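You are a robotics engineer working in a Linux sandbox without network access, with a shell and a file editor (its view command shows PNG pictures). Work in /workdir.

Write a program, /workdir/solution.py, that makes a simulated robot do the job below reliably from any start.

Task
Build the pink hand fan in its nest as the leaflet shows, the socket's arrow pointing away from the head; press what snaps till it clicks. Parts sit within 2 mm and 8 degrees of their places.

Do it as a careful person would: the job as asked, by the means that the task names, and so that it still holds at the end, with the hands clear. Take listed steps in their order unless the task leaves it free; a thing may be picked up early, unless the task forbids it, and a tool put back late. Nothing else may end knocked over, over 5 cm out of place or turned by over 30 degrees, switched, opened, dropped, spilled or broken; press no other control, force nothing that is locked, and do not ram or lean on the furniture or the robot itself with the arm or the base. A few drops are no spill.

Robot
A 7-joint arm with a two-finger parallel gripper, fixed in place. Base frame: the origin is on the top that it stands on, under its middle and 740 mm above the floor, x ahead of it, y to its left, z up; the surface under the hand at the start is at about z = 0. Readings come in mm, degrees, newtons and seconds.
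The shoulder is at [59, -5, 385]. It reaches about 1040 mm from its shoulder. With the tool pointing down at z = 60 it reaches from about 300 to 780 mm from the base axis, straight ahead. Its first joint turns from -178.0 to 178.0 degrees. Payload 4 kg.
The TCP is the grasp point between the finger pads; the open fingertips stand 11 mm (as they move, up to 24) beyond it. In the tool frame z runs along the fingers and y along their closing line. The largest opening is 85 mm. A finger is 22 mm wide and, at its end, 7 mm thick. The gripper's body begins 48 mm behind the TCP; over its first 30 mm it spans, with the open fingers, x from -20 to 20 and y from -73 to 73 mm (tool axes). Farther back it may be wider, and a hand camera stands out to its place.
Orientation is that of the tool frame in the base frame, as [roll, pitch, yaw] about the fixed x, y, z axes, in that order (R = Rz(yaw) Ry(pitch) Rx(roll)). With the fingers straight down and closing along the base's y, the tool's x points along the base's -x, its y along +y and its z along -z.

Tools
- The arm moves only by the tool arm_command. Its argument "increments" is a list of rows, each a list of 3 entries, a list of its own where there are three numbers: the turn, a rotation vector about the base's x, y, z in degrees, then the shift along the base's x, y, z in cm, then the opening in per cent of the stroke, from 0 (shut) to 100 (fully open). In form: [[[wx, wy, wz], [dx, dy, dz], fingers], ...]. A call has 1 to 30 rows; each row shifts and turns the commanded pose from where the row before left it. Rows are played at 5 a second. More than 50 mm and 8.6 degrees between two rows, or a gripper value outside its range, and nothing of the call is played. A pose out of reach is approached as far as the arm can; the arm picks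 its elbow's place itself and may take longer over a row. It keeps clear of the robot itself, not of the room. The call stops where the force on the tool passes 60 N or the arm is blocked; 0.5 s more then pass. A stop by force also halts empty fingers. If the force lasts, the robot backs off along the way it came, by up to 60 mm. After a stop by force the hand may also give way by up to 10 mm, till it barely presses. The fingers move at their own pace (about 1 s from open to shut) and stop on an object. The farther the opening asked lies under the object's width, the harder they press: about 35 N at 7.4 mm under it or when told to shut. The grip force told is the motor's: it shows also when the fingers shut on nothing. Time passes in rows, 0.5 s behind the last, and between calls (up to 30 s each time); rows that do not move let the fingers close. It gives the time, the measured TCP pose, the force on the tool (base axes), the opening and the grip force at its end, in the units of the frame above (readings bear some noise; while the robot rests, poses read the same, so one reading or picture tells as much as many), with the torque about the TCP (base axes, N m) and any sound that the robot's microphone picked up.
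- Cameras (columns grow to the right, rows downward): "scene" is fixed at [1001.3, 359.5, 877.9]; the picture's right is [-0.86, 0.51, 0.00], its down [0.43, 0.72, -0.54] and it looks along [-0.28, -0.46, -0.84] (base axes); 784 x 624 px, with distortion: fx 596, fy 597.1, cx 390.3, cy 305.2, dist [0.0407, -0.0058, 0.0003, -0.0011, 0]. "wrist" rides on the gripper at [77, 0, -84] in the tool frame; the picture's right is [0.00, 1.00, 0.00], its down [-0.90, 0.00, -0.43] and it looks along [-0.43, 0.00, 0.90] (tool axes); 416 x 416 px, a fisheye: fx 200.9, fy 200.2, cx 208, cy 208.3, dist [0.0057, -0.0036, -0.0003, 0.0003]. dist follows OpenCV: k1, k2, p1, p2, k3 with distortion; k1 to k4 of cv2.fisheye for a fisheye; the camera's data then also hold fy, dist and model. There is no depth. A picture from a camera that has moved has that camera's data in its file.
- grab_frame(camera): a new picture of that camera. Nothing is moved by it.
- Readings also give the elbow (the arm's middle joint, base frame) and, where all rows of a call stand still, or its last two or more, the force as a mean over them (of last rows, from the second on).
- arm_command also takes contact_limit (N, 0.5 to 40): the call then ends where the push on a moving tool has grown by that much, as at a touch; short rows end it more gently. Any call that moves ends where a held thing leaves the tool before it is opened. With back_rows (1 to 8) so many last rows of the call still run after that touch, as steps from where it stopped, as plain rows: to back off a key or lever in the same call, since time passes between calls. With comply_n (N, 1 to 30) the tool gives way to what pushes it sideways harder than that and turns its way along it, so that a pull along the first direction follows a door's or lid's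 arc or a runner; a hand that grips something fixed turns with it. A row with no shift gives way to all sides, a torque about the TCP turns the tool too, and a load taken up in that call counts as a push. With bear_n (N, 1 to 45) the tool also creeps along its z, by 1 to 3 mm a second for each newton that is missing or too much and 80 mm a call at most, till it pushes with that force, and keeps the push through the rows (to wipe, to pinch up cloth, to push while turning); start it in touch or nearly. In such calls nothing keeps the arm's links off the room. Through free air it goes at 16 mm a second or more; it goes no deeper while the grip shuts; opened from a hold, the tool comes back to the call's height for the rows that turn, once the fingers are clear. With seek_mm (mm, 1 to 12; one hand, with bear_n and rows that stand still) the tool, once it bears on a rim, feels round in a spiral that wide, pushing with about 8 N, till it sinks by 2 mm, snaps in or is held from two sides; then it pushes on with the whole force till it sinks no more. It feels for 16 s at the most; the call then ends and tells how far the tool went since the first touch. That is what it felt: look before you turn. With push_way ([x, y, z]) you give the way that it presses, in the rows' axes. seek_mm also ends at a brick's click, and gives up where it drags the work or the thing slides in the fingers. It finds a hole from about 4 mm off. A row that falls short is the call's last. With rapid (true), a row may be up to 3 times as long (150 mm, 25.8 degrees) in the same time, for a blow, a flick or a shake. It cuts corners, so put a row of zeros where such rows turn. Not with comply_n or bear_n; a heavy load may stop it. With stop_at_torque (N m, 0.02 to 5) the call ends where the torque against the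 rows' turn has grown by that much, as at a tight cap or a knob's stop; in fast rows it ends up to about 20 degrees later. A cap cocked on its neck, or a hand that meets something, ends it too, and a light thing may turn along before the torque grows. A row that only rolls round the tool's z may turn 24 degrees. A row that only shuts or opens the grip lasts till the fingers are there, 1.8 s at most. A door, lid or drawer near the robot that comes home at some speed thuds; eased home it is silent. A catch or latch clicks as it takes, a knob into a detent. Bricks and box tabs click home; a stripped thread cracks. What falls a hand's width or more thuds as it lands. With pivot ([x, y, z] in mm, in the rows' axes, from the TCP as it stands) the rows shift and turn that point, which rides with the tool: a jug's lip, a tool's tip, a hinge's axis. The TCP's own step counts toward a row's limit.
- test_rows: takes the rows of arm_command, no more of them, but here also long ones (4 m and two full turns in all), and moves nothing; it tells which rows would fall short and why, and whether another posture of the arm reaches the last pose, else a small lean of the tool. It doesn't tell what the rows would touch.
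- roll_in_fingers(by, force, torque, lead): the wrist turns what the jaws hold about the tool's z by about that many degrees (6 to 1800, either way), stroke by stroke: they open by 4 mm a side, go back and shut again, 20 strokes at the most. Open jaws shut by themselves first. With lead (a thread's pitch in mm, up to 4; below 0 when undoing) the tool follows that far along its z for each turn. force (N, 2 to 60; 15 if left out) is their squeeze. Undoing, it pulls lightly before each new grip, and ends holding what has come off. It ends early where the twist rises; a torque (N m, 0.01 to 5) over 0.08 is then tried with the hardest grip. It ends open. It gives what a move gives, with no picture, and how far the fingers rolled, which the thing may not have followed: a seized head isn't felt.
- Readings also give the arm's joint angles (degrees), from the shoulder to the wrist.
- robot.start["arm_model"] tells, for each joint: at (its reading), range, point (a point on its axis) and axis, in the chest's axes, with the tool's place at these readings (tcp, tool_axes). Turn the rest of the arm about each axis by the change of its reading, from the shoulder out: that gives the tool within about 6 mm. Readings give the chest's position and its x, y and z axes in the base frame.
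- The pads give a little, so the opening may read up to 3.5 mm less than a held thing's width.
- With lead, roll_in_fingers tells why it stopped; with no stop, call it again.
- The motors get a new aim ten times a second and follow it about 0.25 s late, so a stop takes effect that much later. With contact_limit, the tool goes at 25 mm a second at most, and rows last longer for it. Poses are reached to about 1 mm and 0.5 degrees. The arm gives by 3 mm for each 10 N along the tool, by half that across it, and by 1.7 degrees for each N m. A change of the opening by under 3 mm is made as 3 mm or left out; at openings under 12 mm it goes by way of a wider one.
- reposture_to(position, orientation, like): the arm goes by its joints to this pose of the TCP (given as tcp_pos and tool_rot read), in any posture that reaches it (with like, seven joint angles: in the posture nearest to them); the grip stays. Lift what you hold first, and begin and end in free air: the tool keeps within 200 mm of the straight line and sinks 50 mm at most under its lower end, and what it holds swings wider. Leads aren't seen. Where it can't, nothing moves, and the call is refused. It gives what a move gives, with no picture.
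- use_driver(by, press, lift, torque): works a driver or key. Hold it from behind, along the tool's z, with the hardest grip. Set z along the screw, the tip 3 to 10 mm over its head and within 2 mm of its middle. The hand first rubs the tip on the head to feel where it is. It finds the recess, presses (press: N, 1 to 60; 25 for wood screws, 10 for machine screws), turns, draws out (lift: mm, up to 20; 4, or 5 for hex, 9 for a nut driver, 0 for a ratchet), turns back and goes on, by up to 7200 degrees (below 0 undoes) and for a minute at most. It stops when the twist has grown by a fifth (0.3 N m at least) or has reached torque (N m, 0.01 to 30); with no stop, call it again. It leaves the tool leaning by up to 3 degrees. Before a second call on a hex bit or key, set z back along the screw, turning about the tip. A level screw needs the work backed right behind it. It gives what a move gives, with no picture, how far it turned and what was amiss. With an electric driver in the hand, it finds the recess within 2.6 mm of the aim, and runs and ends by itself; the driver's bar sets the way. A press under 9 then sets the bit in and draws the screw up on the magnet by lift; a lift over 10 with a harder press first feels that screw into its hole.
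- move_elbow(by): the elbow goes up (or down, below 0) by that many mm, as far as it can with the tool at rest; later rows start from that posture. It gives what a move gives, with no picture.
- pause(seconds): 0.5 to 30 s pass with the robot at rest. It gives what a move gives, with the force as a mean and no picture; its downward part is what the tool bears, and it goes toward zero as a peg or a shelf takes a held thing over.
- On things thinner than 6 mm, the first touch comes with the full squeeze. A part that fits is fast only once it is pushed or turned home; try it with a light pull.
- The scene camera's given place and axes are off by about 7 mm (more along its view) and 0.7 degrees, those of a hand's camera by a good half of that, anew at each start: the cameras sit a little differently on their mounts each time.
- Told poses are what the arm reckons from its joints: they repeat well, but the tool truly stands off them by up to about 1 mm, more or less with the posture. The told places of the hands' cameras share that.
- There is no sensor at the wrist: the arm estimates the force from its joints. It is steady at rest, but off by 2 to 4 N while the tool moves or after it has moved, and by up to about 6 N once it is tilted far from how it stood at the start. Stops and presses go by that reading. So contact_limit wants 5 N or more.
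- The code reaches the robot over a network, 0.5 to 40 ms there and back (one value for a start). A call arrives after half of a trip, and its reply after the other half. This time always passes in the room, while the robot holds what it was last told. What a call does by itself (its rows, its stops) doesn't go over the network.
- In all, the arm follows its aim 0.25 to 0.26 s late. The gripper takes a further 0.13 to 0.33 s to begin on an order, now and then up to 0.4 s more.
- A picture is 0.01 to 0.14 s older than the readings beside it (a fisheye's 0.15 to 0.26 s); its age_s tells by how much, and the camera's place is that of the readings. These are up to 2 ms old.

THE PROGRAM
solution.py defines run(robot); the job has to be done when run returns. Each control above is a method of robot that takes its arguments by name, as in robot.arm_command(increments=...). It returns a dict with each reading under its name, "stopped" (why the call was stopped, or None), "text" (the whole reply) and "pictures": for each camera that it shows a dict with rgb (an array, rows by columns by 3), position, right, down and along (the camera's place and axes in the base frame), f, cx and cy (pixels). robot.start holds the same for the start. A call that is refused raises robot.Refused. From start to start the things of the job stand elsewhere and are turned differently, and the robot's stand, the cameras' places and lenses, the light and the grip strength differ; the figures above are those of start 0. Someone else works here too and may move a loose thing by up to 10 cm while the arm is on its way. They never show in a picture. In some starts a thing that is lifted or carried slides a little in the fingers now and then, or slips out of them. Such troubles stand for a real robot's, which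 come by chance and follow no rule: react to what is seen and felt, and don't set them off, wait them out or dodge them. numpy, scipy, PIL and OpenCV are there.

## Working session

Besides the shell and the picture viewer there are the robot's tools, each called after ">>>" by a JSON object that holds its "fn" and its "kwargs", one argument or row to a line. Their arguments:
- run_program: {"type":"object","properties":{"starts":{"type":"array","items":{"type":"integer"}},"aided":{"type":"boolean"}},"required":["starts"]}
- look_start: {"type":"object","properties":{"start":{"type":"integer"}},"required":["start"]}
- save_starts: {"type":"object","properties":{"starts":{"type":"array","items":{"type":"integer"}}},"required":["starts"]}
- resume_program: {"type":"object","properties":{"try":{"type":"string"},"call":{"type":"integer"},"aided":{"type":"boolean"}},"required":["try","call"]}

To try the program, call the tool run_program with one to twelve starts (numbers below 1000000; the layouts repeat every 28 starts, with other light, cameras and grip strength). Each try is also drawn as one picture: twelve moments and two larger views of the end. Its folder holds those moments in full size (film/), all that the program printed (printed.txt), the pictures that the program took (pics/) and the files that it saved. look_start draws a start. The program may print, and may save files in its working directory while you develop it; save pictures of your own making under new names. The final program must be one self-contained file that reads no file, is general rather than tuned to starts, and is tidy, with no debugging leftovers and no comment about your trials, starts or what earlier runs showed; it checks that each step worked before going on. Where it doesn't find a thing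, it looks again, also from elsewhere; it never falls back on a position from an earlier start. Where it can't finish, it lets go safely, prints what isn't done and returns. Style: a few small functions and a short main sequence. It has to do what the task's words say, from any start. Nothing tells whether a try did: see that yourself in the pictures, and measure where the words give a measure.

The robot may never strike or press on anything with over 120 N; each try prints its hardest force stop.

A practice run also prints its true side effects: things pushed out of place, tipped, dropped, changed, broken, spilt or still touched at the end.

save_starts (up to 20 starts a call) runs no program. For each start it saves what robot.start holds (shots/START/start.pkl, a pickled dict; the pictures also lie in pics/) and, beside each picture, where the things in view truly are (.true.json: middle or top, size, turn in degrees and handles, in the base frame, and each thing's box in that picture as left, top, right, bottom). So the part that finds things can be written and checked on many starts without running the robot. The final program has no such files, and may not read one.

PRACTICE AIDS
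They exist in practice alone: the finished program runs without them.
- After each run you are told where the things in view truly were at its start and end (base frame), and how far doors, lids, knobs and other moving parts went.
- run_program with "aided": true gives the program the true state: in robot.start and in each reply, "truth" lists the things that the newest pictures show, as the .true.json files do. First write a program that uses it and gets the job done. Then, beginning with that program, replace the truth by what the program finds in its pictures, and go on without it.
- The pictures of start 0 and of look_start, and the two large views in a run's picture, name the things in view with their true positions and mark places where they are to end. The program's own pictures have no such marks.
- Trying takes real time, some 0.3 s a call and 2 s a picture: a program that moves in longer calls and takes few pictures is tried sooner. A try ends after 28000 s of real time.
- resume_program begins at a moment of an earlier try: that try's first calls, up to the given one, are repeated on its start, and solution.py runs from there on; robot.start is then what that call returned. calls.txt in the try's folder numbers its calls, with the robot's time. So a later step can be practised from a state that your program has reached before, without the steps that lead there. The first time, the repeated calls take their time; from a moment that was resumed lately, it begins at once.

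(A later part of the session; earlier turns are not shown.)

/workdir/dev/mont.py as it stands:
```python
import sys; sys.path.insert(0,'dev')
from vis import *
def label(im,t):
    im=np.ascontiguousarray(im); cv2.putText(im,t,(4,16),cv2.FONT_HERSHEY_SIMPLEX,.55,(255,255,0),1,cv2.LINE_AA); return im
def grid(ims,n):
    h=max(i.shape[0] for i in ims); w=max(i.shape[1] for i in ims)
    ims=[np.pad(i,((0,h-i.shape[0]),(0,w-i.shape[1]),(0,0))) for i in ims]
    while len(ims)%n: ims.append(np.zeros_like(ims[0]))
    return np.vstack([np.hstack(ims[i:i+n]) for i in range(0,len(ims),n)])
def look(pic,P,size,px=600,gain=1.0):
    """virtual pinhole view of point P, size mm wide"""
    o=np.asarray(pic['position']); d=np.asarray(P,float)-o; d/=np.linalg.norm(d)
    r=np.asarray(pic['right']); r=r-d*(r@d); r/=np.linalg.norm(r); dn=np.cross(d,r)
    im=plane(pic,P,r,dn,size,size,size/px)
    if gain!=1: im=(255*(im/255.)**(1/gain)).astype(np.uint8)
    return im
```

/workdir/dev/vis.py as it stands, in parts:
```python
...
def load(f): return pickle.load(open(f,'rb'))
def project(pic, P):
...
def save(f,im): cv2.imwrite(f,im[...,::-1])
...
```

```bash
cd /workdir; cat runs/006_start0/printed.txt
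```

```text
 t 2.1 [560.2, 40.5, 299.6] [-179.8, 0.0, 179.9] F [-1.4, -0.9, 0.3] gap 85.1 0.0 stop None j [22.1, 32.8, 28.5, 85.1, -16.1, 66.3, -171.1]
9.95941948890686
repost t 15.7 [560.4, 40.0, 199.9] [-180.0, 0.2, 89.7] F [-1.1, 0.7, -0.3] gap 85.1 0.0 stop None j [4.6, 38.6, 0.1, 91.9, 0.1, 49.5, 85.1]
time: 15.7
tcp_pos: [560.4, 40.0, 199.9]
tool_rot: [-180.0, 0.2, 89.7]
ft_force: [-1.1, 0.7, -0.3]
moment: [-0.06, -0.18, 0.16]
finger_gap: 85.1
grasp_force: 0.0
joint angles: [4.6, 38.6, 0.1, 91.9, 0.1, 49.5, 85.1]
elbow: [322.1, 16.1, 712.9]
chest position: [-0.1, -0.2, 384.7]
chest axes: [[1.0, 0.0, 0.0], [0.0, 1.0, 0.0], [0.0, 0.0, 1.0]]
 t 17.2 [559.7, 40.5, 59.7] [-180.0, 0.2, 89.7] F [-0.4, 0.6, -0.2] gap 85.1 0.0 stop None j [4.7, 53.2, 0.2, 95.3, 0.1, 31.6, 85.1]
zero t 17.9 [559.6, 40.5, 60.0] [-180.0, 0.2, 89.7] F [-0.4, 0.6, -0.1] gap 85.1 0.1 stop None j [4.7, 53.1, 0.2, 95.3, 0.1, 31.6, 85.1]
zero t 18.6 [559.7, 40.5, 60.0] [-180.0, 0.2, 89.7] F [-0.4, 0.6, -0.1] gap 85.1 0.1 stop None j [4.7, 53.1, 0.2, 95.3, 0.1, 31.6, 85.1]
zero t 19.3 [559.6, 40.5, 59.9] [-180.0, 0.2, 89.7] F [-0.4, 0.6, -0.1] gap 85.1 0.0 stop None j [4.7, 53.1, 0.2, 95.3, 0.1, 31.6, 85.1]
x+.2 t 20.0 [559.6, 40.5, 59.9] [-180.0, 0.2, 89.7] F [-0.4, 0.7, -0.1] gap 85.1 0.1 stop None j [4.7, 53.1, 0.2, 95.3, 0.1, 31.6, 85.1]
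x+.2 t 20.7 [559.6, 40.5, 59.9] [-180.0, 0.2, 89.7] F [-0.5, 0.7, -0.1] gap 85.1 0.1 stop None j [4.7, 53.1, 0.2, 95.3, 0.1, 31.6, 85.1]
x+.2 t 21.4 [560.4, 39.7, 59.9] [-180.0, 0.2, 89.7] F [-0.3, -0.3, -0.6] gap 85.1 0.1 stop None j [4.6, 53.2, 0.2, 95.1, 0.1, 31.7, 85.1]
x+.2 t 22.1 [560.4, 39.8, 59.9] [-180.0, 0.2, 89.7] F [-0.3, -0.2, -0.6] gap 85.1 0.0 stop None j [4.6, 53.2, 0.2, 95.1, 0.1, 31.7, 85.1]
x+.2 t 22.8 [560.4, 39.8, 59.9] [-180.0, 0.2, 89.7] F [-0.4, -0.2, -0.6] gap 85.1 0.1 stop None j [4.6, 53.2, 0.2, 95.1, 0.1, 31.7, 85.1]
x+.2 t 23.5 [560.4, 39.8, 59.9] [-180.0, 0.2, 89.7] F [-0.4, -0.3, -0.4] gap 85.1 0.0 stop None j [4.6, 53.2, 0.2, 95.1, 0.1, 31.7, 85.1]
y-.2 t 24.2 [560.4, 39.8, 59.9] [-180.0, 0.2, 89.7] F [-0.3, -0.3, -0.6] gap 85.1 0.0 stop None j [4.6, 53.2, 0.2, 95.1, 0.1, 31.7, 85.1]
y-.2 t 24.9 [560.4, 39.8, 59.9] [-180.0, 0.2, 89.7] F [-0.3, -0.3, -0.5] gap 85.1 0.2 stop None j [4.6, 53.2, 0.2, 95.1, 0.1, 31.7, 85.1]
y-.2 t 25.6 [560.4, 39.8, 59.9] [-180.0, 0.2, 89.7] F [-0.3, -0.3, -0.6] gap 85.1 0.0 stop None j [4.6, 53.2, 0.2, 95.1, 0.1, 31.7, 85.1]
y-.2 t 26.4 [560.4, 39.7, 60.0] [-180.0, 0.2, 89.7] F [-0.7, -0.3, -0.7] gap 85.1 0.1 stop None j [4.6, 53.2, 0.2, 95.1, 0.1, 31.7, 85.1]
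y-.2 t 27.1 [561.4, 39.2, 59.9] [-180.0, 0.2, 89.7] F [-1.1, -0.7, 0.0] gap 85.1 0.1 stop None j [4.5, 53.3, 0.2, 94.9, 0.1, 31.8, 85.2]
y-.2 t 27.8 [561.5, 39.3, 60.0] [-180.0, 0.2, 89.7] F [-1.0, -0.7, 0.0] gap 85.1 0.0 stop None j [4.5, 53.2, 0.2, 94.9, 0.1, 31.8, 85.2]
z-.2 t 28.5 [561.5, 39.3, 60.0] [-180.0, 0.2, 89.7] F [-1.1, -0.6, 0.1] gap 85.1 0.1 stop None j [4.5, 53.2, 0.2, 94.9, 0.1, 31.8, 85.2]
z-.2 t 29.2 [561.4, 39.3, 60.0] [-180.0, 0.2, 89.7] F [-1.0, -0.6, 0.0] gap 85.1 0.0 stop None j [4.5, 53.2, 0.2, 94.9, 0.1, 31.8, 85.2]
z-.2 t 29.9 [561.4, 39.3, 60.0] [-180.0, 0.2, 89.7] F [-1.1, -0.6, 0.0] gap 85.1 0.1 stop None j [4.5, 53.2, 0.2, 94.9, 0.1, 31.8, 85.2]
z-.2 t 30.6 [560.5, 38.3, 58.9] [-180.0, 0.2, 89.7] F [-0.9, -0.5, 0.5] gap 85.1 0.1 stop None j [4.4, 53.3, 0.1, 95.1, 0.1, 31.6, 85.2]
yaw+.2 t 31.3 [560.8, 38.6, 58.9] [180.0, 0.2, 90.2] F [-1.3, -1.5, 0.1] gap 85.1 0.0 stop None j [4.4, 53.4, 0.0, 95.0, 0.4, 31.7, 85.5]
yaw+.2 t 32.0 [560.8, 38.6, 59.0] [180.0, 0.2, 90.2] F [-1.4, -1.5, 0.1] gap 85.1 0.0 stop None j [4.4, 53.3, 0.0, 95.0, 0.3, 31.7, 85.5]
yaw+.2 t 32.7 [560.9, 38.6, 59.0] [-180.0, 0.2, 90.7] F [-1.5, -1.2, 0.1] gap 85.1 0.1 stop None j [4.3, 53.3, -0.1, 95.0, 0.5, 31.7, 85.9]
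yaw+.2 t 33.4 [560.8, 38.6, 59.0] [-180.0, 0.2, 90.7] F [-1.5, -1.2, 0.1] gap 85.1 0.0 stop None j [4.3, 53.4, -0.1, 95.0, 0.5, 31.7, 85.9]
x+30 t 34.1 [590.2, 38.6, 58.6] [-179.8, 0.2, 90.7] F [-0.7, -0.7, 0.9] gap 85.1 0.1 stop None j [3.9, 55.7, -0.3, 88.2, 0.8, 36.4, 86.0]
   zero t 34.8 [590.7, 38.8, 58.9] [180.0, 0.2, 90.7] F [-0.7, -0.9, 1.4] gap 85.1 0.0 stop None j [3.9, 55.6, -0.3, 88.3, 0.8, 36.1, 86.0]
x-30 t 35.5 [560.8, 39.2, 59.6] [179.9, 0.2, 90.7] F [0.1, 0.6, -0.2] gap 85.1 0.1 stop None j [4.1, 53.2, -0.5, 95.2, 1.1, 31.5, 85.4]
   pause t 37.0 [560.3, 39.1, 59.2] [180.0, 0.2, 90.7] F [0.3, 0.2, 0.3] gap 85.1 0.1 stop None j [4.1, 53.3, -0.5, 95.1, 1.1, 31.6, 85.4]
x+30 t 37.7 [590.2, 38.8, 58.7] [-179.8, 0.2, 90.7] F [0.6, 0.2, 0.5] gap 85.1 0.1 stop None j [4.2, 55.7, 0.2, 88.2, 0.0, 36.3, 86.6]
   zero t 38.4 [590.4, 38.7, 59.1] [-180.0, 0.2, 90.7] F [0.5, 0.3, 0.6] gap 85.1 0.0 stop None j [4.3, 55.6, 0.2, 88.4, 0.0, 36.1, 86.6]
x-30 t 39.1 [560.8, 38.7, 59.9] [179.9, 0.2, 90.7] F [0.7, 0.6, 0.3] gap 85.1 0.0 stop None j [4.4, 53.2, 0.0, 95.2, 0.3, 31.5, 86.0]
   pause t 40.6 [561.0, 38.7, 59.0] [-180.0, 0.2, 90.7] F [0.8, 0.3, 0.1] gap 85.1 0.1 stop None j [4.4, 53.3, 0.0, 95.0, 0.3, 31.7, 86.1]
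x+30 t 41.5 [591.1, 38.8, 59.5] [-179.9, 0.2, 90.7] F [-0.5, 0.2, -1.1] gap 85.1 0.0 stop None j [4.1, 55.6, -0.2, 88.2, 0.6, 36.3, 86.1]
   zero t 42.2 [590.7, 38.8, 59.1] [-180.0, 0.2, 90.7] F [-0.6, 0.2, -1.2] gap 85.1 0.0 stop None j [4.1, 55.6, -0.2, 88.3, 0.6, 36.1, 86.1]
x-30 t 42.9 [560.2, 39.1, 59.4] [179.9, 0.2, 90.7] F [-0.6, -0.2, 0.3] gap 85.1 0.1 stop None j [4.2, 53.2, -0.3, 95.2, 0.9, 31.5, 85.5]
   pause t 44.4 [560.6, 39.0, 59.1] [-180.0, 0.2, 90.7] F [-0.2, 0.0, 0.2] gap 85.1 0.1 stop None j [4.2, 53.3, -0.3, 95.0, 0.9, 31.7, 85.5]
goto t 45.1 [569.8, 44.4, 49.6] [179.8, -0.2, 90.2] F [-0.3, 0.1, 1.2] gap 85.1 0.0 stop None j [4.3, 55.0, -0.6, 93.1, 0.5, 31.7, 85.1]
goto t 45.8 [570.3, 45.2, 50.4] [-179.7, -0.1, 89.8] F [-2.2, 0.1, 1.1] gap 85.1 0.1 stop None j [4.6, 55.2, -0.4, 92.4, 0.4, 32.7, 84.7]
goto t 46.5 [570.7, 45.1, 50.4] [179.8, 0.1, 90.2] F [0.2, 0.1, 1.4] gap 85.1 0.1 stop None j [4.8, 55.0, -0.3, 92.9, 0.7, 31.9, 84.7]
goto t 47.2 [569.3, 45.2, 50.0] [179.9, 0.0, 90.1] F [0.4, 0.5, 2.1] gap 85.1 0.1 stop None j [4.7, 55.0, -0.4, 93.1, 0.7, 31.8, 84.7]
g100 t 48.5 [570.2, 44.4, 39.9] [-179.7, -0.2, 89.6] F [1.2, 0.5, 1.1] gap 85.1 0.1 stop None j [4.3, 56.4, -0.6, 92.3, 0.5, 31.7, 84.6]
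  touch t 52.9 [570.6, 44.3, 10.8] [-179.9, -0.1, 89.6] F [0.6, 0.0, 1.2] gap 85.1 0.3 stop stopped in row 18: the force on the tool changed by as much as was asked; the commanded pose now lies on the row's line, as far along as the tool got j [4.4, 59.8, -0.6, 91.9, 0.9, 28.4, 84.2]
['time: 52.9', 'tcp_pos: [570.6, 44.3, 10.8]', 'tool_rot: [-179.9, -0.1, 89.6]'] dict_keys(['stopped', 'text', 'time', 'tcp_pos', 'tool_rot', 'ft_force', 'moment', 'finger_gap', 'grasp_force', 'joint angles', 'elbow', "joints allow a turn about the tool's z of", 'chest position', 'chest axes', 'stopped in row 18', 'pictures'])
  pause t 53.9 [569.8, 44.8, 10.8] [-179.9, -0.1, 89.6] F [1.2, -0.4, 0.0] gap 85.1 0.1 stop None j [4.4, 59.7, -0.6, 92.0, 0.9, 28.4, 84.1]
  1 more t 54.6 [569.9, 44.8, 10.6] [-179.9, -0.1, 89.6] F [0.5, -0.2, 2.6] gap 85.5 0.8 stop None j [4.5, 59.7, -0.6, 92.0, 0.9, 28.3, 84.1]
  1 more t 55.3 [569.9, 44.8, 10.6] [-179.9, -0.1, 89.6] F [-0.1, -0.3, 4.6] gap 85.5 0.6 stop None j [4.5, 59.8, -0.6, 92.0, 0.9, 28.3, 84.1]
g75 t 56.6 [570.3, 45.2, 38.2] [-180.0, -0.1, 90.1] F [-0.8, -0.9, -1.7] gap 64.4 0.0 stop None j [4.3, 56.5, -0.9, 92.6, 1.4, 31.0, 84.1]
  touch t 59.6 [570.2, 45.3, 17.5] [-180.0, -0.1, 90.1] F [-0.5, 0.3, 1.0] gap 64.4 0.0 stop stopped in row 12: the force on the tool changed by as much as was asked; the commanded pose now lies on the row's line, as far along as the tool got j [4.3, 58.9, -1.0, 92.1, 1.6, 29.0, 83.9]
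['time: 59.6', 'tcp_pos: [570.2, 45.3, 17.5]', 'tool_rot: [-180.0, -0.1, 90.1]'] 
  pause t 60.6 [570.2, 45.3, 17.5] [-180.0, -0.1, 90.1] F [-0.5, 0.3, 0.8] gap 64.4 0.1 stop None j [4.2, 58.9, -1.0, 92.1, 1.6, 29.0, 83.9]
  1 more t 61.3 [570.3, 45.3, 17.4] [-180.0, -0.1, 90.1] F [-1.1, 0.2, 2.8] gap 64.4 0.3 stop None j [4.3, 58.9, -1.0, 92.1, 1.6, 28.9, 83.9]
  1 more t 62.0 [570.4, 45.3, 17.4] [-180.0, -0.1, 90.1] F [-1.6, 0.1, 4.7] gap 64.4 0.8 stop None j [4.3, 59.0, -1.0, 92.1, 1.6, 29.0, 83.9]
g50 t 63.3 [569.9, 44.2, 38.1] [-179.9, 0.0, 90.1] F [-0.9, -1.1, 0.2] gap 42.2 0.1 stop None j [4.1, 56.5, -1.2, 92.6, 1.8, 31.0, 83.8]
  touch t 66.1 [570.0, 44.7, 21.9] [-179.9, 0.0, 90.1] F [-0.6, -1.5, 2.2] gap 42.2 0.0 stop stopped in row 11: the force on the tool changed by as much as was asked; the commanded pose now lies on the row's line, as far along as the tool got j [4.1, 58.4, -1.3, 92.2, 2.1, 29.5, 83.6]
['time: 66.1', 'tcp_pos: [570.0, 44.7, 21.9]', 'tool_rot: [-179.9, 0.0, 90.1]'] 
  pause t 67.2 [570.0, 44.7, 21.9] [-179.9, 0.0, 90.1] F [-0.5, -1.5, 2.0] gap 42.2 0.2 stop None j [4.1, 58.4, -1.3, 92.2, 2.1, 29.5, 83.6]
  1 more t 67.8 [570.0, 44.7, 21.9] [-179.9, 0.0, 90.1] F [-1.4, -1.6, 3.8] gap 42.2 0.0 stop None j [4.1, 58.4, -1.3, 92.3, 2.1, 29.4, 83.5]
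  1 more t 68.6 [570.1, 44.7, 21.9] [-180.0, 0.0, 90.1] F [-1.8, -1.7, 5.9] gap 42.2 0.1 stop None j [4.1, 58.4, -1.3, 92.3, 2.1, 29.4, 83.5]
g30 t 69.9 [569.4, 45.1, 37.8] [-179.9, 0.4, 90.1] F [0.5, -1.5, 1.0] gap 26.1 0.0 stop None j [4.5, 56.5, -1.0, 92.6, 2.4, 31.0, 83.0]
  touch t 72.5 [570.0, 45.1, 23.6] [-179.9, 0.4, 90.1] F [-0.8, 0.5, 2.3] gap 26.1 0.0 stop stopped in row 10: the force on the tool changed by as much as was asked; the commanded pose now lies on the row's line, as far along as the tool got j [4.4, 58.2, -1.1, 92.2, 2.6, 29.7, 82.8]
['time: 72.5', 'tcp_pos: [570.0, 45.1, 23.6]', 'tool_rot: [-179.9, 0.4, 90.1]'] 
  pause t 73.5 [569.9, 45.1, 23.6] [-179.9, 0.4, 90.1] F [-0.7, 0.6, 2.0] gap 26.1 0.1 stop None j [4.5, 58.2, -1.1, 92.2, 2.6, 29.7, 82.8]
  1 more t 74.2 [570.0, 45.1, 23.6] [180.0, 0.3, 90.1] F [-1.3, 0.4, 4.1] gap 26.1 0.1 stop None j [4.4, 58.2, -1.1, 92.2, 2.6, 29.6, 82.9]
  1 more t 74.9 [570.0, 45.1, 23.6] [180.0, 0.3, 90.1] F [-2.0, 0.3, 6.2] gap 26.1 0.0 stop None j [4.4, 58.2, -1.2, 92.2, 2.6, 29.7, 82.9]
g15 t 76.7 [569.5, 44.8, 37.9] [-179.9, -0.2, 89.9] F [0.1, 0.0, -0.1] gap 12.5 0.1 stop None j [3.7, 56.5, -1.8, 92.7, 2.5, 30.9, 83.1]
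  touch t 79.3 [570.1, 44.9, 23.9] [-179.9, -0.2, 89.9] F [0.1, 0.2, 1.9] gap 12.5 0.1 stop stopped in row 10: the force on the tool changed by as much as was asked; the commanded pose now lies on the row's line, as far along as the tool got j [3.7, 58.2, -1.8, 92.3, 2.7, 29.7, 82.9]
['time: 79.3', 'tcp_pos: [570.1, 44.9, 23.9]', 'tool_rot: [-179.9, -0.2, 89.9]'] 
  pause t 80.3 [570.1, 44.9, 23.9] [-179.9, -0.2, 89.9] F [0.2, 0.2, 1.7] gap 12.5 0.1 stop None j [3.7, 58.2, -1.8, 92.3, 2.7, 29.6, 82.9]
  1 more t 81.0 [570.1, 44.9, 23.9] [-179.9, -0.2, 89.9] F [-0.4, 0.1, 3.7] gap 12.5 0.1 stop None j [3.7, 58.2, -1.8, 92.3, 2.7, 29.6, 82.9]
  1 more t 81.7 [570.1, 45.0, 23.9] [-179.9, -0.1, 89.9] F [-1.2, 0.0, 5.9] gap 12.5 0.0 stop None j [3.7, 58.2, -1.8, 92.3, 2.7, 29.6, 82.8]
g0 t 83.0 [569.2, 44.6, 38.0] [179.8, -0.1, 89.9] F [-0.5, -1.1, -0.3] gap 0.0 27.2 stop None j [3.6, 56.4, -1.9, 93.0, 2.9, 30.4, 82.7]
  touch t 85.5 [569.1, 45.0, 23.7] [179.8, -0.1, 89.9] F [-1.7, 0.1, 1.5] gap 0.0 26.9 stop stopped in row 10: the force on the tool changed by as much as was asked; the commanded pose now lies on the row's line, as far along as the tool got j [3.7, 58.1, -1.9, 92.8, 3.1, 29.0, 82.5]
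['time: 85.5', 'tcp_pos: [569.1, 45.0, 23.7]', 'tool_rot: [179.8, -0.1, 89.9]'] 
  pause t 86.5 [569.1, 45.0, 23.8] [179.8, -0.1, 89.9] F [-1.6, 0.0, 1.3] gap 0.0 27.0 stop None j [3.7, 58.1, -1.9, 92.8, 3.1, 29.0, 82.5]
  1 more t 87.2 [569.1, 45.0, 23.7] [179.8, -0.1, 89.9] F [-2.3, 0.0, 3.5] gap 0.0 27.9 stop None j [3.7, 58.1, -1.9, 92.8, 3.1, 29.0, 82.5]
  1 more t 87.9 [569.1, 45.0, 23.7] [179.8, -0.1, 89.9] F [-3.0, -0.1, 5.7] gap 0.0 27.1 stop None j [3.7, 58.1, -1.9, 92.7, 3.1, 29.0, 82.4]
{'stopped': None, 'text': 'would fall short: row 2 (row 2: joint 4 at its end (1 is at the shoulder); short by 39.0 mm and 0.0 degrees; no clear posture reaches the last pose from here; it does with the tool turned by [21.0, -21.0, 0.0] degrees about the base axes)', 'would fall short': 'row 2 (row 2: joint 4 at its end (1 is at the shoulder); short by 39.0 mm and 0.0 degrees; no clear posture reaches the last pose from here; it does with the tool turned by [21.0, -21.0, 0.0] degrees about the base axes)', 'pictures': {}}
elbow t 89.4 [570.5, 45.0, 58.2] [179.8, -0.1, 89.9] F [-0.5, -0.7, 0.2] gap 0.0 27.3 stop None j [3.4, 54.2, -2.3, 93.0, 3.3, 32.7, 82.3]
time: 89.4
tcp_pos: [570.5, 45.0, 58.2]
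tool_rot: [179.8, -0.1, 89.9]
ft_force: [-0.5, -0.7, 0.2]
moment: [0.14, -0.22, 0.09]
finger_gap: 0.0
grasp_force: 27.3
joint angles: [3.4, 54.2, -2.3, 93.0, 3.3, 32.7, 82.3]
elbow: [400.9, 14.9, 631.0]
out of reach, approached as far as the arm can: row 1
chest position: [-0.1, -0.2, 384.7]
chest axes: [[1.0, 0.0, 0.0], [0.0, 1.0, 0.0], [0.0, 0.0, 1.0]]
```

```bash
cd /workdir; cat > dev/fit.py <<'EOF'
import sys; sys.path.insert(0,'dev')
from mont import *
from scipy.spatial.transform import Rotation as Rot
from scipy.optimize import least_squares
def corrected(pic,c):
    q=dict(pic); A=np.array([pic['right'],pic['down'],pic['along']],float).T
    u,_,vt=np.linalg.svd(A); A=u@vt
    q['position']=np.asarray(pic['position'])+A@c[3:6]
    A=A@Rot.from_rotvec(c[:3],degrees=True).as_matrix()
    q['right'],q['down'],q['along']=A.T
    return q
def seg(a,b,n,trim=1.5):
    a=np.array(a,float);b=np.array(b,float);L=np.linalg.norm(b-a);t=(b-a)/L
    P=a+np.linspace(trim,L-trim,n)[:,None]*t
    return np.hstack([P,np.tile(t,(n,1))])
def rect(x0,x1,y0,y1,z,nx=30,ny=15,trim=1.5):
    return np.vstack([seg((x0,y0,z),(x1,y0,z),nx,trim),seg((x1,y0,z),(x1,y1,z),ny,trim),seg((x1,y1,z),(x0,y1,z),nx,trim),seg((x0,y1,z),(x0,y0,z),ny,trim)])
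def circle(x,y,r,z,n=48,inner=False):
    a=np.arange(n)*2*np.pi/n; s=-1 if inner else 1
    return np.stack([x+r*np.cos(a),y+r*np.sin(a),z+0*a,-s*np.sin(a),s*np.cos(a),0*a],1)
def place(E,x,y,yaw,z=0):
    R=Rot.from_euler('z',yaw,degrees=True).as_matrix()
    return np.hstack([E[:,:3]@R.T+[x,y,z],E[:,3:]@R.T])
def fingermask():
    m=np.zeros((416,416),np.uint8); cv2.circle(m,(208,208),205,1,-1)
    cv2.fillPoly(m,[np.array([(0,416),(0,300),(45,280),(85,280),(118,232),(148,232),(150,285),(128,320),(150,335),(275,335),(290,310),(272,280),(275,232),(305,232),(340,280),(380,280),(416,300),(416,416)])],0)
    return m
FM=fingermask()
def measure(pic,E,w,reach,mask=FM,minstep=8):
    p=project(pic,E[:,:3]); t=project(pic,E[:,:3]+.1*E[:,3:])-p; t/=np.linalg.norm(t,axis=1,keepdims=True)+1e-12
    n=np.stack([-t[:,1],t[:,0]],1)
    s=np.arange(-reach-1,reach+1.01,.25)
    im=pic['rgb'].astype(np.float32)@np.array(w,np.float32)
    prof=0
    for k in (-1,0,1):
        m=(p[:,None]+s[None,:,None]*n[:,None]+k*t[:,None]).astype(np.float32)
        prof=prof+cv2.remap(im,m[...,0],m[...,1],cv2.INTER_CUBIC)/3
    g=prof[:,:-6]-prof[:,6:]; ss=s[3:-3]
    i=np.argmax(g*np.exp(-.5*(ss/reach)**2),1); r=np.arange(len(i))
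    for _ in range(3):
        i=np.clip(i,1,len(ss)-2); i=i+(g[r,i+1]>g[r,i]).astype(int)-(g[r,i-1]>g[r,i]).astype(int)
    ok=(i>0)&(i<len(ss)-1); i=np.clip(i,1,len(ss)-2)
    a,b,c=g[r,i-1],g[r,i],g[r,i+1]
    d=ss[i]+.25*np.clip(.5*(a-c)/np.minimum(a-2*b+c,-1e-6),-1,1)
    q=p+d[:,None]*n
    ij=np.clip(np.round(q).astype(int),0,415)
    ok&=(b>minstep)&(mask[ij[:,1],ij[:,0]]>0)
    return q,n,ok
def fitp(pics,model,x0,reaches=(8,4,2,1.5,1.5),prior=None,verbose=True,mask=FM):
    """model(x,k) -> (pic, [(E,w),...])"""
    x=np.array(x0,float)
    for reach in reaches:
        obs=[]
        for k in range(len(pics)):
            pic,Es=model(x,k); obs.append([measure(pic,E,w,reach,mask) for E,w in Es])
        def res(x,split=False):
            out=[]
            for k in range(len(pics)):
                pic,Es=model(x,k)
                out.append(np.concatenate([((project(pic,E[:,:3])-q)*n).sum(1)[ok] for (E,w),(q,n,ok) in zip(Es,obs[k])]))
            if split: return out
            if prior is not None: out.append(prior(x))
            return np.concatenate(out)
        r=least_squares(res,x,loss='cauchy',f_scale=max(.25,reach/8)); x=r.x
    if verbose: print('med|res|',[f'{np.median(abs(v)):.2f}({len(v)})' for v in res(x,True) if len(v)])
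    return x
def overlay(pic,Es,P,size,px=600,gain=1.0):
    im=np.ascontiguousarray(look(pic,P,size,px,gain))
    o=np.asarray(pic['position']); d=np.asarray(P,float)-o; D=np.linalg.norm(d); d/=D
    r=np.asarray(pic['right']); r=r-d*(r@d); r/=np.linalg.norm(r); dn=np.cross(d,r)
    for E in Es:
        v=E[:,:3]-o; v=v*(D/(v@d))[:,None]
        for a,b in zip(v@r,v@dn): cv2.circle(im,(int((a/size*px+px/2-.5)*16),int((b/size*px+px/2-.5)*16)),14,(255,255,0),-1,cv2.LINE_AA,4)
    return im
EOF
cat > dev/c1.py <<'EOF'
from fit import *
D='runs/005_start0/'
names=[f'{a}_nest{i}' for a in 'ABCD' for i in (1,2,3)]
pics=[load(D+n+'.pkl') for n in names]
def model(x,k):
    return corrected(pics[k],x[:6]),[(place(rect(-x[9]/2,x[9]/2,-x[10]/2,x[10]/2,x[11],60,30),*x[6:9]),(1,0,0))]
x=fitp(pics,model,[0]*6+[661,-79,90,220,90,4],reaches=(14,10,6,4,2,1.5,1.5))
print(x.round(2))
np.save('v/cal005.npy',x)
for k in range(12):
    m=lambda y,_: (corrected(pics[k],x[:6]),[(place(rect(-x[9]/2,x[9]/2,-x[10]/2,x[10]/2,y[3],60,30),*y[:3]),(1,0,0))])
    y=fitp([0],m,[*x[6:9],x[11]],reaches=(2,1.5),verbose=False); print(names[k],(y-[*x[6:9],x[11]]).round(2))
save('v/a.png',grid([overlay(model(x,k)[0],[e for e,w in model(x,k)[1]],(661,-80,5),260,640,1.5) for k in (0,2,4,6,7,10)],3))
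EOF
python3 dev/c1.py
```

```text
med|res| ['0.29(139)', '0.71(120)', '0.26(142)', '0.17(144)', '0.20(162)', '0.22(125)', '0.26(115)', '0.19(159)', '0.33(159)', '0.17(164)', '0.22(162)', '0.21(142)']
[-3.2000e-01  4.0000e-02 -3.0000e-02 -2.7300e+00  2.0570e+01 -3.5430e+01
  6.6469e+02 -8.2900e+01  9.0060e+01  2.2795e+02  9.2300e+01  5.1030e+01]
A_nest1 [ 0.17  0.06 -0.2  -0.28]
A_nest2 [-0.27 -1.72 -0.16 -0.47]
A_nest3 [-0.06 -1.53 -0.01 -0.09]
B_nest1 [ 0.08 -0.07  0.   -0.34]
B_nest2 [0.21 0.2  0.05 0.52]
B_nest3 [ 0.04 -1.94 -0.08 -0.43]
C_nest1 [0.04 0.95 0.04 0.36]
C_nest2 [-0.1   0.1   0.02  0.17]
C_nest3 [-0.08 -0.52  0.01  0.59]
D_nest1 [-0.16 -0.88 -0.11 -0.17]
D_nest2 [ 0.02 -0.06  0.15 -0.07]
D_nest3 [ 0.19 -1.74  0.05  0.31]
```

```bash
cd /workdir; cat > dev/base.py <<'EOF'
import time, pickle
import numpy as np, cv2
from scipy.spatial.transform import Rotation as Rot
Z3=[0,0,0]
def rot_of(r): return Rot.from_euler('xyz', r['tool_rot'], degrees=True)
def down(yaw, tilt=0.0):
    """tool pointing down, tool x (camera side) toward azimuth yaw; tilt>0 lowers the camera"""
    return Rot.from_euler('z', yaw, degrees=True) * Rot.from_euler('y', tilt, degrees=True) * Rot.from_euler('x', 180, degrees=True)
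def tipz(gap): return float(np.interp(gap,[0,12.5,26,42.2,53,64.4,75,85],[23.8,23.9,23.6,21.9,20.1,17.5,14.5,10.8]))
class Arm:
    def __init__(s, robot):
        s.r = robot; s.last = robot.start; s.grip = robot.start['finger_gap']/.851; s.sync()
    def sync(s): s.ap=s.p; s.aR=s.R; s.n=1
    @property
    def p(s): return np.array(s.last['tcp_pos'], float)
    @property
    def R(s): return rot_of(s.last)
    def cmd(s, rows, **k):
        s.last = s.r.arm_command(increments=rows, **k)
        for w,d,g in rows:
            s.ap=s.ap+10*np.array(d); s.aR=Rot.from_rotvec(w,degrees=True)*s.aR
        if s.last['stopped'] or 'bear_n' in k: s.sync()
        return s.last
    def go(s, p=None, R=None, grip=None, step=40., astep=8., turn=None, hold=0, learn=True, **k):
        p = s.ap if p is None else np.array(p, float)
        w = np.zeros(3) if R is None else (R * s.aR.inv()).as_rotvec(degrees=True)
        if turn is not None: w = np.array([0, 0, turn], float)
        if grip is not None: s.grip = grip
        s.grip=min(s.grip,100)
        d = p - s.ap
        n = max(1, int(np.ceil(np.linalg.norm(d) / step)), int(np.ceil(np.linalg.norm(w) / astep)))
        rows = [[list(w / n), list(d / n / 10), s.grip]] * n + [[Z3, Z3, s.grip]] * hold
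        for i in range(0, len(rows), 30):
            s.cmd(rows[i:i + 30], **k)
            if s.last['stopped']: break
        if learn and not k and not s.last['stopped']:
            s.n=min(s.n+1,8); s.ap=s.ap+(s.p-s.ap)/s.n; s.aR=Rot.from_rotvec((s.R*s.aR.inv()).as_rotvec()/s.n)*s.aR
        return s.last
    def posture(s,p,yaw):
        az=np.degrees(np.arctan2(p[1],p[0]-60))
        s.last=s.r.reposture_to(position=list(p),orientation=[180,0,yaw],like=[az,40,0,80,0,60,(yaw-az+180)%360-180]); s.sync()
    def show(s, tag=''):
        l = s.last
        extra=[x for x in l['text'].split('\n') if not x.startswith(('time','tcp','tool_rot','ft_force','moment','finger','grasp','joint','elbow','chest'))]
        print(tag, 't', l['time'], l['tcp_pos'], l['tool_rot'], 'F', l['ft_force'], 'gap', l['finger_gap'], l['grasp_force'], 'j3,7', l['joint angles'][2],l['joint angles'][6], [e[:150] for e in extra])
    def snap(s, name, cam='wrist'):
        r = s.r.grab_frame(camera=cam); pic = dict(r['pictures'][cam])
        pic['tcp'] = s.p; pic['rot'] = s.last['tool_rot']; pic['gap'] = s.last['finger_gap']
        if 'truth' in r: pic['truth'] = r['truth']
        pickle.dump(pic, open(f'{name}.pkl', 'wb'))
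        return pic
EOF
cat > dev/e4.py <<'EOF'
def run(robot):
    a = Arm(robot)
    a.go([560,-80,300]); a.posture([620,-80,200],90)
    def view(cam,yaw,h,name,tilt=0):
        R=down(yaw,tilt); o=R.apply([77,0,-84])
        a.go([cam[0]-o[0],cam[1]-o[1],h],R,hold=2); a.show(name); a.snap(name)
    i=0
    for cam,yaw,h,tilt in [((661,-80),90,70,0),((661,-10),90,70,0),((661,60),90,70,0),((661,-40),90,140,0),((661,40),90,70,20),((661,-80),90,70,-20),((700,-40),45,70,0),((720,-50),0,70,0),((690,-50),0,70,-20),((740,-50),0,60,20),((661,-50),90,100,0),((620,-20),135,70,0),((620,-40),160,70,0),((661,-30),90,70,0)]:
        view(cam,yaw,h,f'N{i}',tilt); i+=1
    a.go([661,-10,80],down(90),grip=0,hold=4)
    for nm,p in [('ringfloor',(661,-8)),('pad',(661,-110)),('tailguide',(661,-171)),('ringtop',(661,30)),('table',(661,70))]:
        a.go([p[0],p[1],80]); a.go([p[0],p[1],10],step=3,contact_limit=5); a.show(nm); a.go([p[0],p[1],80])
    a.go([650,-200,90],grip=100)
    i=0
    for cam,yaw,h,tilt in [((688,-280),90,42,25),((688,-240),90,42,25),((688,-310),90,42,25),((688,-300),90,40,0),((688,-350),90,40,0),((618,-240),90,40,25),((618,-277),90,40,0),((621,-300),90,40,25),((621,-346),90,40,0),((624,-350),90,40,25),((690,-360),90,40,25),((560,-280),90,45,25),((556,-320),90,45,0),
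          ((740,-300),30,45,25),((740,-330),0,42,25),((700,-330),0,42,25),((740,-280),0,42,25),((700,-280),0,42,25),((660,-280),0,42,25),((660,-340),0,42,25),((620,-340),0,42,25),((660,-250),90,80,0)]:
        view(cam,yaw,h,f'H{i}',tilt); i+=1
    a.go([620,60,110],down(90)); i=0
    for cam,yaw,h,tilt in [((649,149),90,35,0),((649,210),90,35,25),((640,239),90,35,0),((640,300),90,35,25),((680,200),0,90,0),((714,156),0,35,0),((723,248),0,40,0),((775,248),0,40,20),((787,266),0,45,0),((790,230),0,90,0),((778,180),0,60,0),((810,180),0,80,0),((778,140),0,75,0),((750,180),0,65,0),((778,215),0,70,0)]:
        view(cam,yaw,h,f'G{i}',tilt); i+=1
EOF
cat dev/base.py dev/e4.py > solution.py
```

```text
(no output)
```

>>> {"fn": "run_program", "kwargs": {
  "starts": [0],
  "aided": true
}}

```text
start 0: the program ran to its end; ended at 141 s after 122 calls; force stops 0; side effects: none; picture: runs/007_start0/film.png
truly, at the start (base frame, mm): ribbed handle shell middle [688.0, -318.0, 11.0], turned 93.0 degrees; charging socket block middle [693.0, -428.0, 14.0], turned 93.0 degrees; fan battery cell middle [514.0, -111.0, 9.0], turned 78.0 degrees; switch board middle [618.0, -277.0, 10.0], turned 93.0 degrees; head housing middle [778.0, 170.0, 31.0], turned 94.0 degrees; small motor middle [787.0, 266.0, 19.0], turned 94.0 degrees; front grille middle [649.0, 149.0, 8.0], turned 94.0 degrees; cell clip middle [621.0, -347.0, 11.0], turned 93.0 degrees; button cap middle [624.0, -416.0, 10.0], turned 93.0 degrees; loose impeller middle [723.0, 248.0, 12.0], turned 94.0 degrees; display cap middle [714.0, 156.0, 8.0], turned 94.0 degrees; front ring middle [640.0, 239.0, 9.0], turned 94.0 degrees; handle cover middle [556.0, -349.0, 13.0], turned 93.0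 degrees; hand fan leaflet middle [341.0, -136.0, 133.0], turned 89.0 degrees; handle parts tray middle [624.0, -346.0, 7.0], turned 93.0 degrees
truly, at the end (base frame, mm): ribbed handle shell middle [688.0, -318.0, 11.0], turned 93.0 degrees; charging socket block middle [693.0, -428.0, 14.0], turned 93.0 degrees; fan battery cell middle [514.0, -111.0, 9.0], turned 78.0 degrees; switch board middle [618.0, -277.0, 10.0], turned 93.0 degrees; head housing middle [778.0, 170.0, 31.0], turned 94.0 degrees; small motor middle [787.0, 266.0, 19.0], turned 94.0 degrees; front grille middle [649.0, 149.0, 8.0], turned 94.0 degrees; cell clip middle [621.0, -347.0, 11.0], turned 93.0 degrees; button cap middle [624.0, -416.0, 10.0], turned 93.0 degrees; loose impeller middle [723.0, 248.0, 12.0], turned 94.0 degrees; display cap middle [714.0, 156.0, 8.0], turned 94.0 degrees; front ring middle [640.0, 239.0, 9.0], turned 94.0 degrees; handle cover middle [556.0, -349.0, 13.0], turned 93.0 degrees; head parts tray middle [711.0, 198.0, 7.0], turned 94.0 degrees; boxed wrist strap middle [334.0, 246.0, 14.0], turned 90.0 degrees; boxed wrist strap middle [336.0, 297.0, 14.0], turned 89.0 degrees
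 [-179.6, 23.5, 16.5] F [-0.3, 0.1, 1.9] gap 85.1 0.0 j3,7 10.4 42.3 ['mean force: [-0.33, -0.2, 1.99]']
H20 t 111.3 [515.1, -344.5, 43.3] [-179.7, 24.1, 14.2] F [-0.6, 1.0, 1.4] gap 85.1 0.1 j3,7 10.9 40.8 ['mean force: [-1.24, 0.96, 1.04]']
H21 t 114.6 [660.1, -331.5, 81.9] [174.8, -0.4, 101.6] F [0.1, 0.7, 0.3] gap 85.1 0.0 j3,7 -20.1 123.9 ['mean force: [-0.32, 0.6, 0.27]']
G0 t 118.9 [649.6, 69.3, 35.6] [176.1, -0.5, 98.8] F [0.7, 0.4, 0.1] gap 85.1 0.1 j3,7 -11.9 80.9 ['mean force: [0.83, 0.76, -0.3]']
G1 t 120.6 [649.2, 102.0, 36.1] [-179.8, 24.1, 98.4] F [0.6, -1.4, -1.1] gap 85.1 0.1 j3,7 6.4 62.1 ['mean force: [0.4, -1.44, -0.74]']
G2 t 122.3 [640.3, 159.2, 36.2] [176.9, -0.2, 96.6] F [0.3, -0.1, -0.3] gap 85.1 0.0 j3,7 -9.1 72.2 ['mean force: [0.02, -0.09, -0.2]']
G3 t 124.1 [640.2, 193.0, 36.6] [-179.6, 24.6, 96.7] F [0.9, -0.9, 0.6] gap 85.1 0.0 j3,7 5.1 56.8 ['mean force: [0.78, -1.08, 0.8]']
G4 t 127.4 [602.9, 199.2, 92.1] [177.7, -0.4, 5.2] F [-1.3, -0.6, 0.5] gap 85.1 0.1 j3,7 13.7 -7.3 ['mean force: [-1.17, -0.56, 0.67]']
G5 t 128.7 [636.6, 155.0, 36.4] [178.0, -0.2, 4.8] F [-0.9, -0.9, 0.8] gap 85.1 0.1 j3,7 12.3 -2.8 ['mean force: [-0.39, -0.85, 0.12]']
G6 t 130.2 [646.0, 247.2, 41.3] [178.4, -0.4, 3.8] F [0.4, -0.4, 0.1] gap 85.1 0.1 j3,7 13.3 -12.1 ['mean force: [-0.18, -0.51, 0.73]']
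G7 t 131.8 [666.7, 246.2, 41.2] [179.4, 14.5, 3.9] F [0.3, 0.9, 1.8] gap 85.1 0.0 j3,7 8.3 -15.1 ['out of reach, approached as far as the arm can: row 3 (row 3: the arm is stretched; short by 7.0 mm and 5.0 degrees)']
G8 t 133.5 [703.6, 264.9, 46.1] [178.1, -4.6, 3.3] F [-1.5, -0.3, 0.7] gap 85.1 0.0 j3,7 13.7 -15.6 ['mean force: [-1.01, -0.17, 0.18]']
G9 t 134.8 [707.2, 229.8, 90.4] [178.7, -3.9, 2.7] F [0.2, 0.7, -0.7] gap 85.1 0.0 j3,7 13.1 -12.5 ['mean force: [-0.13, 0.49, -0.29]']
G10 t 136.2 [696.0, 179.4, 60.6] [178.8, -3.5, 2.6] F [-0.1, -0.7, 0.9] gap 85.1 0.0 j3,7 11.9 -7.9 ['mean force: [0.1, -0.62, 0.36]']
G11 t 137.3 [728.7, 179.5, 80.6] [179.0, -3.1, 2.1] F [-0.2, 0.1, -0.5] gap 85.1 0.0 j3,7 12.2 -8.6 ['mean force: [0.03, -0.48, 0.13]']
G12 t 138.6 [697.1, 139.2, 75.6] [179.3, -2.7, 2.0] F [0.5, -0.6, 0.3] gap 85.1 0.1 j3,7 11.2 -4.5 ['mean force: [-0.11, -0.83, 0.09]']
G13 t 139.9 [669.5, 179.3, 65.8] [179.4, -2.4, 1.4] F [-0.6, -0.2, 0.9] gap 85.1 0.1 j3,7 11.2 -8.5 ['mean force: [-0.43, -0.19, 0.74]']
G14 t 141.3 [698.0, 214.2, 70.0] [179.3, -2.2, 1.4] F [-0.7, -0.7, 0.5] gap 85.1 0.0 j3,7 11.9 -12.0 ['mean force: [-0.24, -0.3, 0.67]']
```

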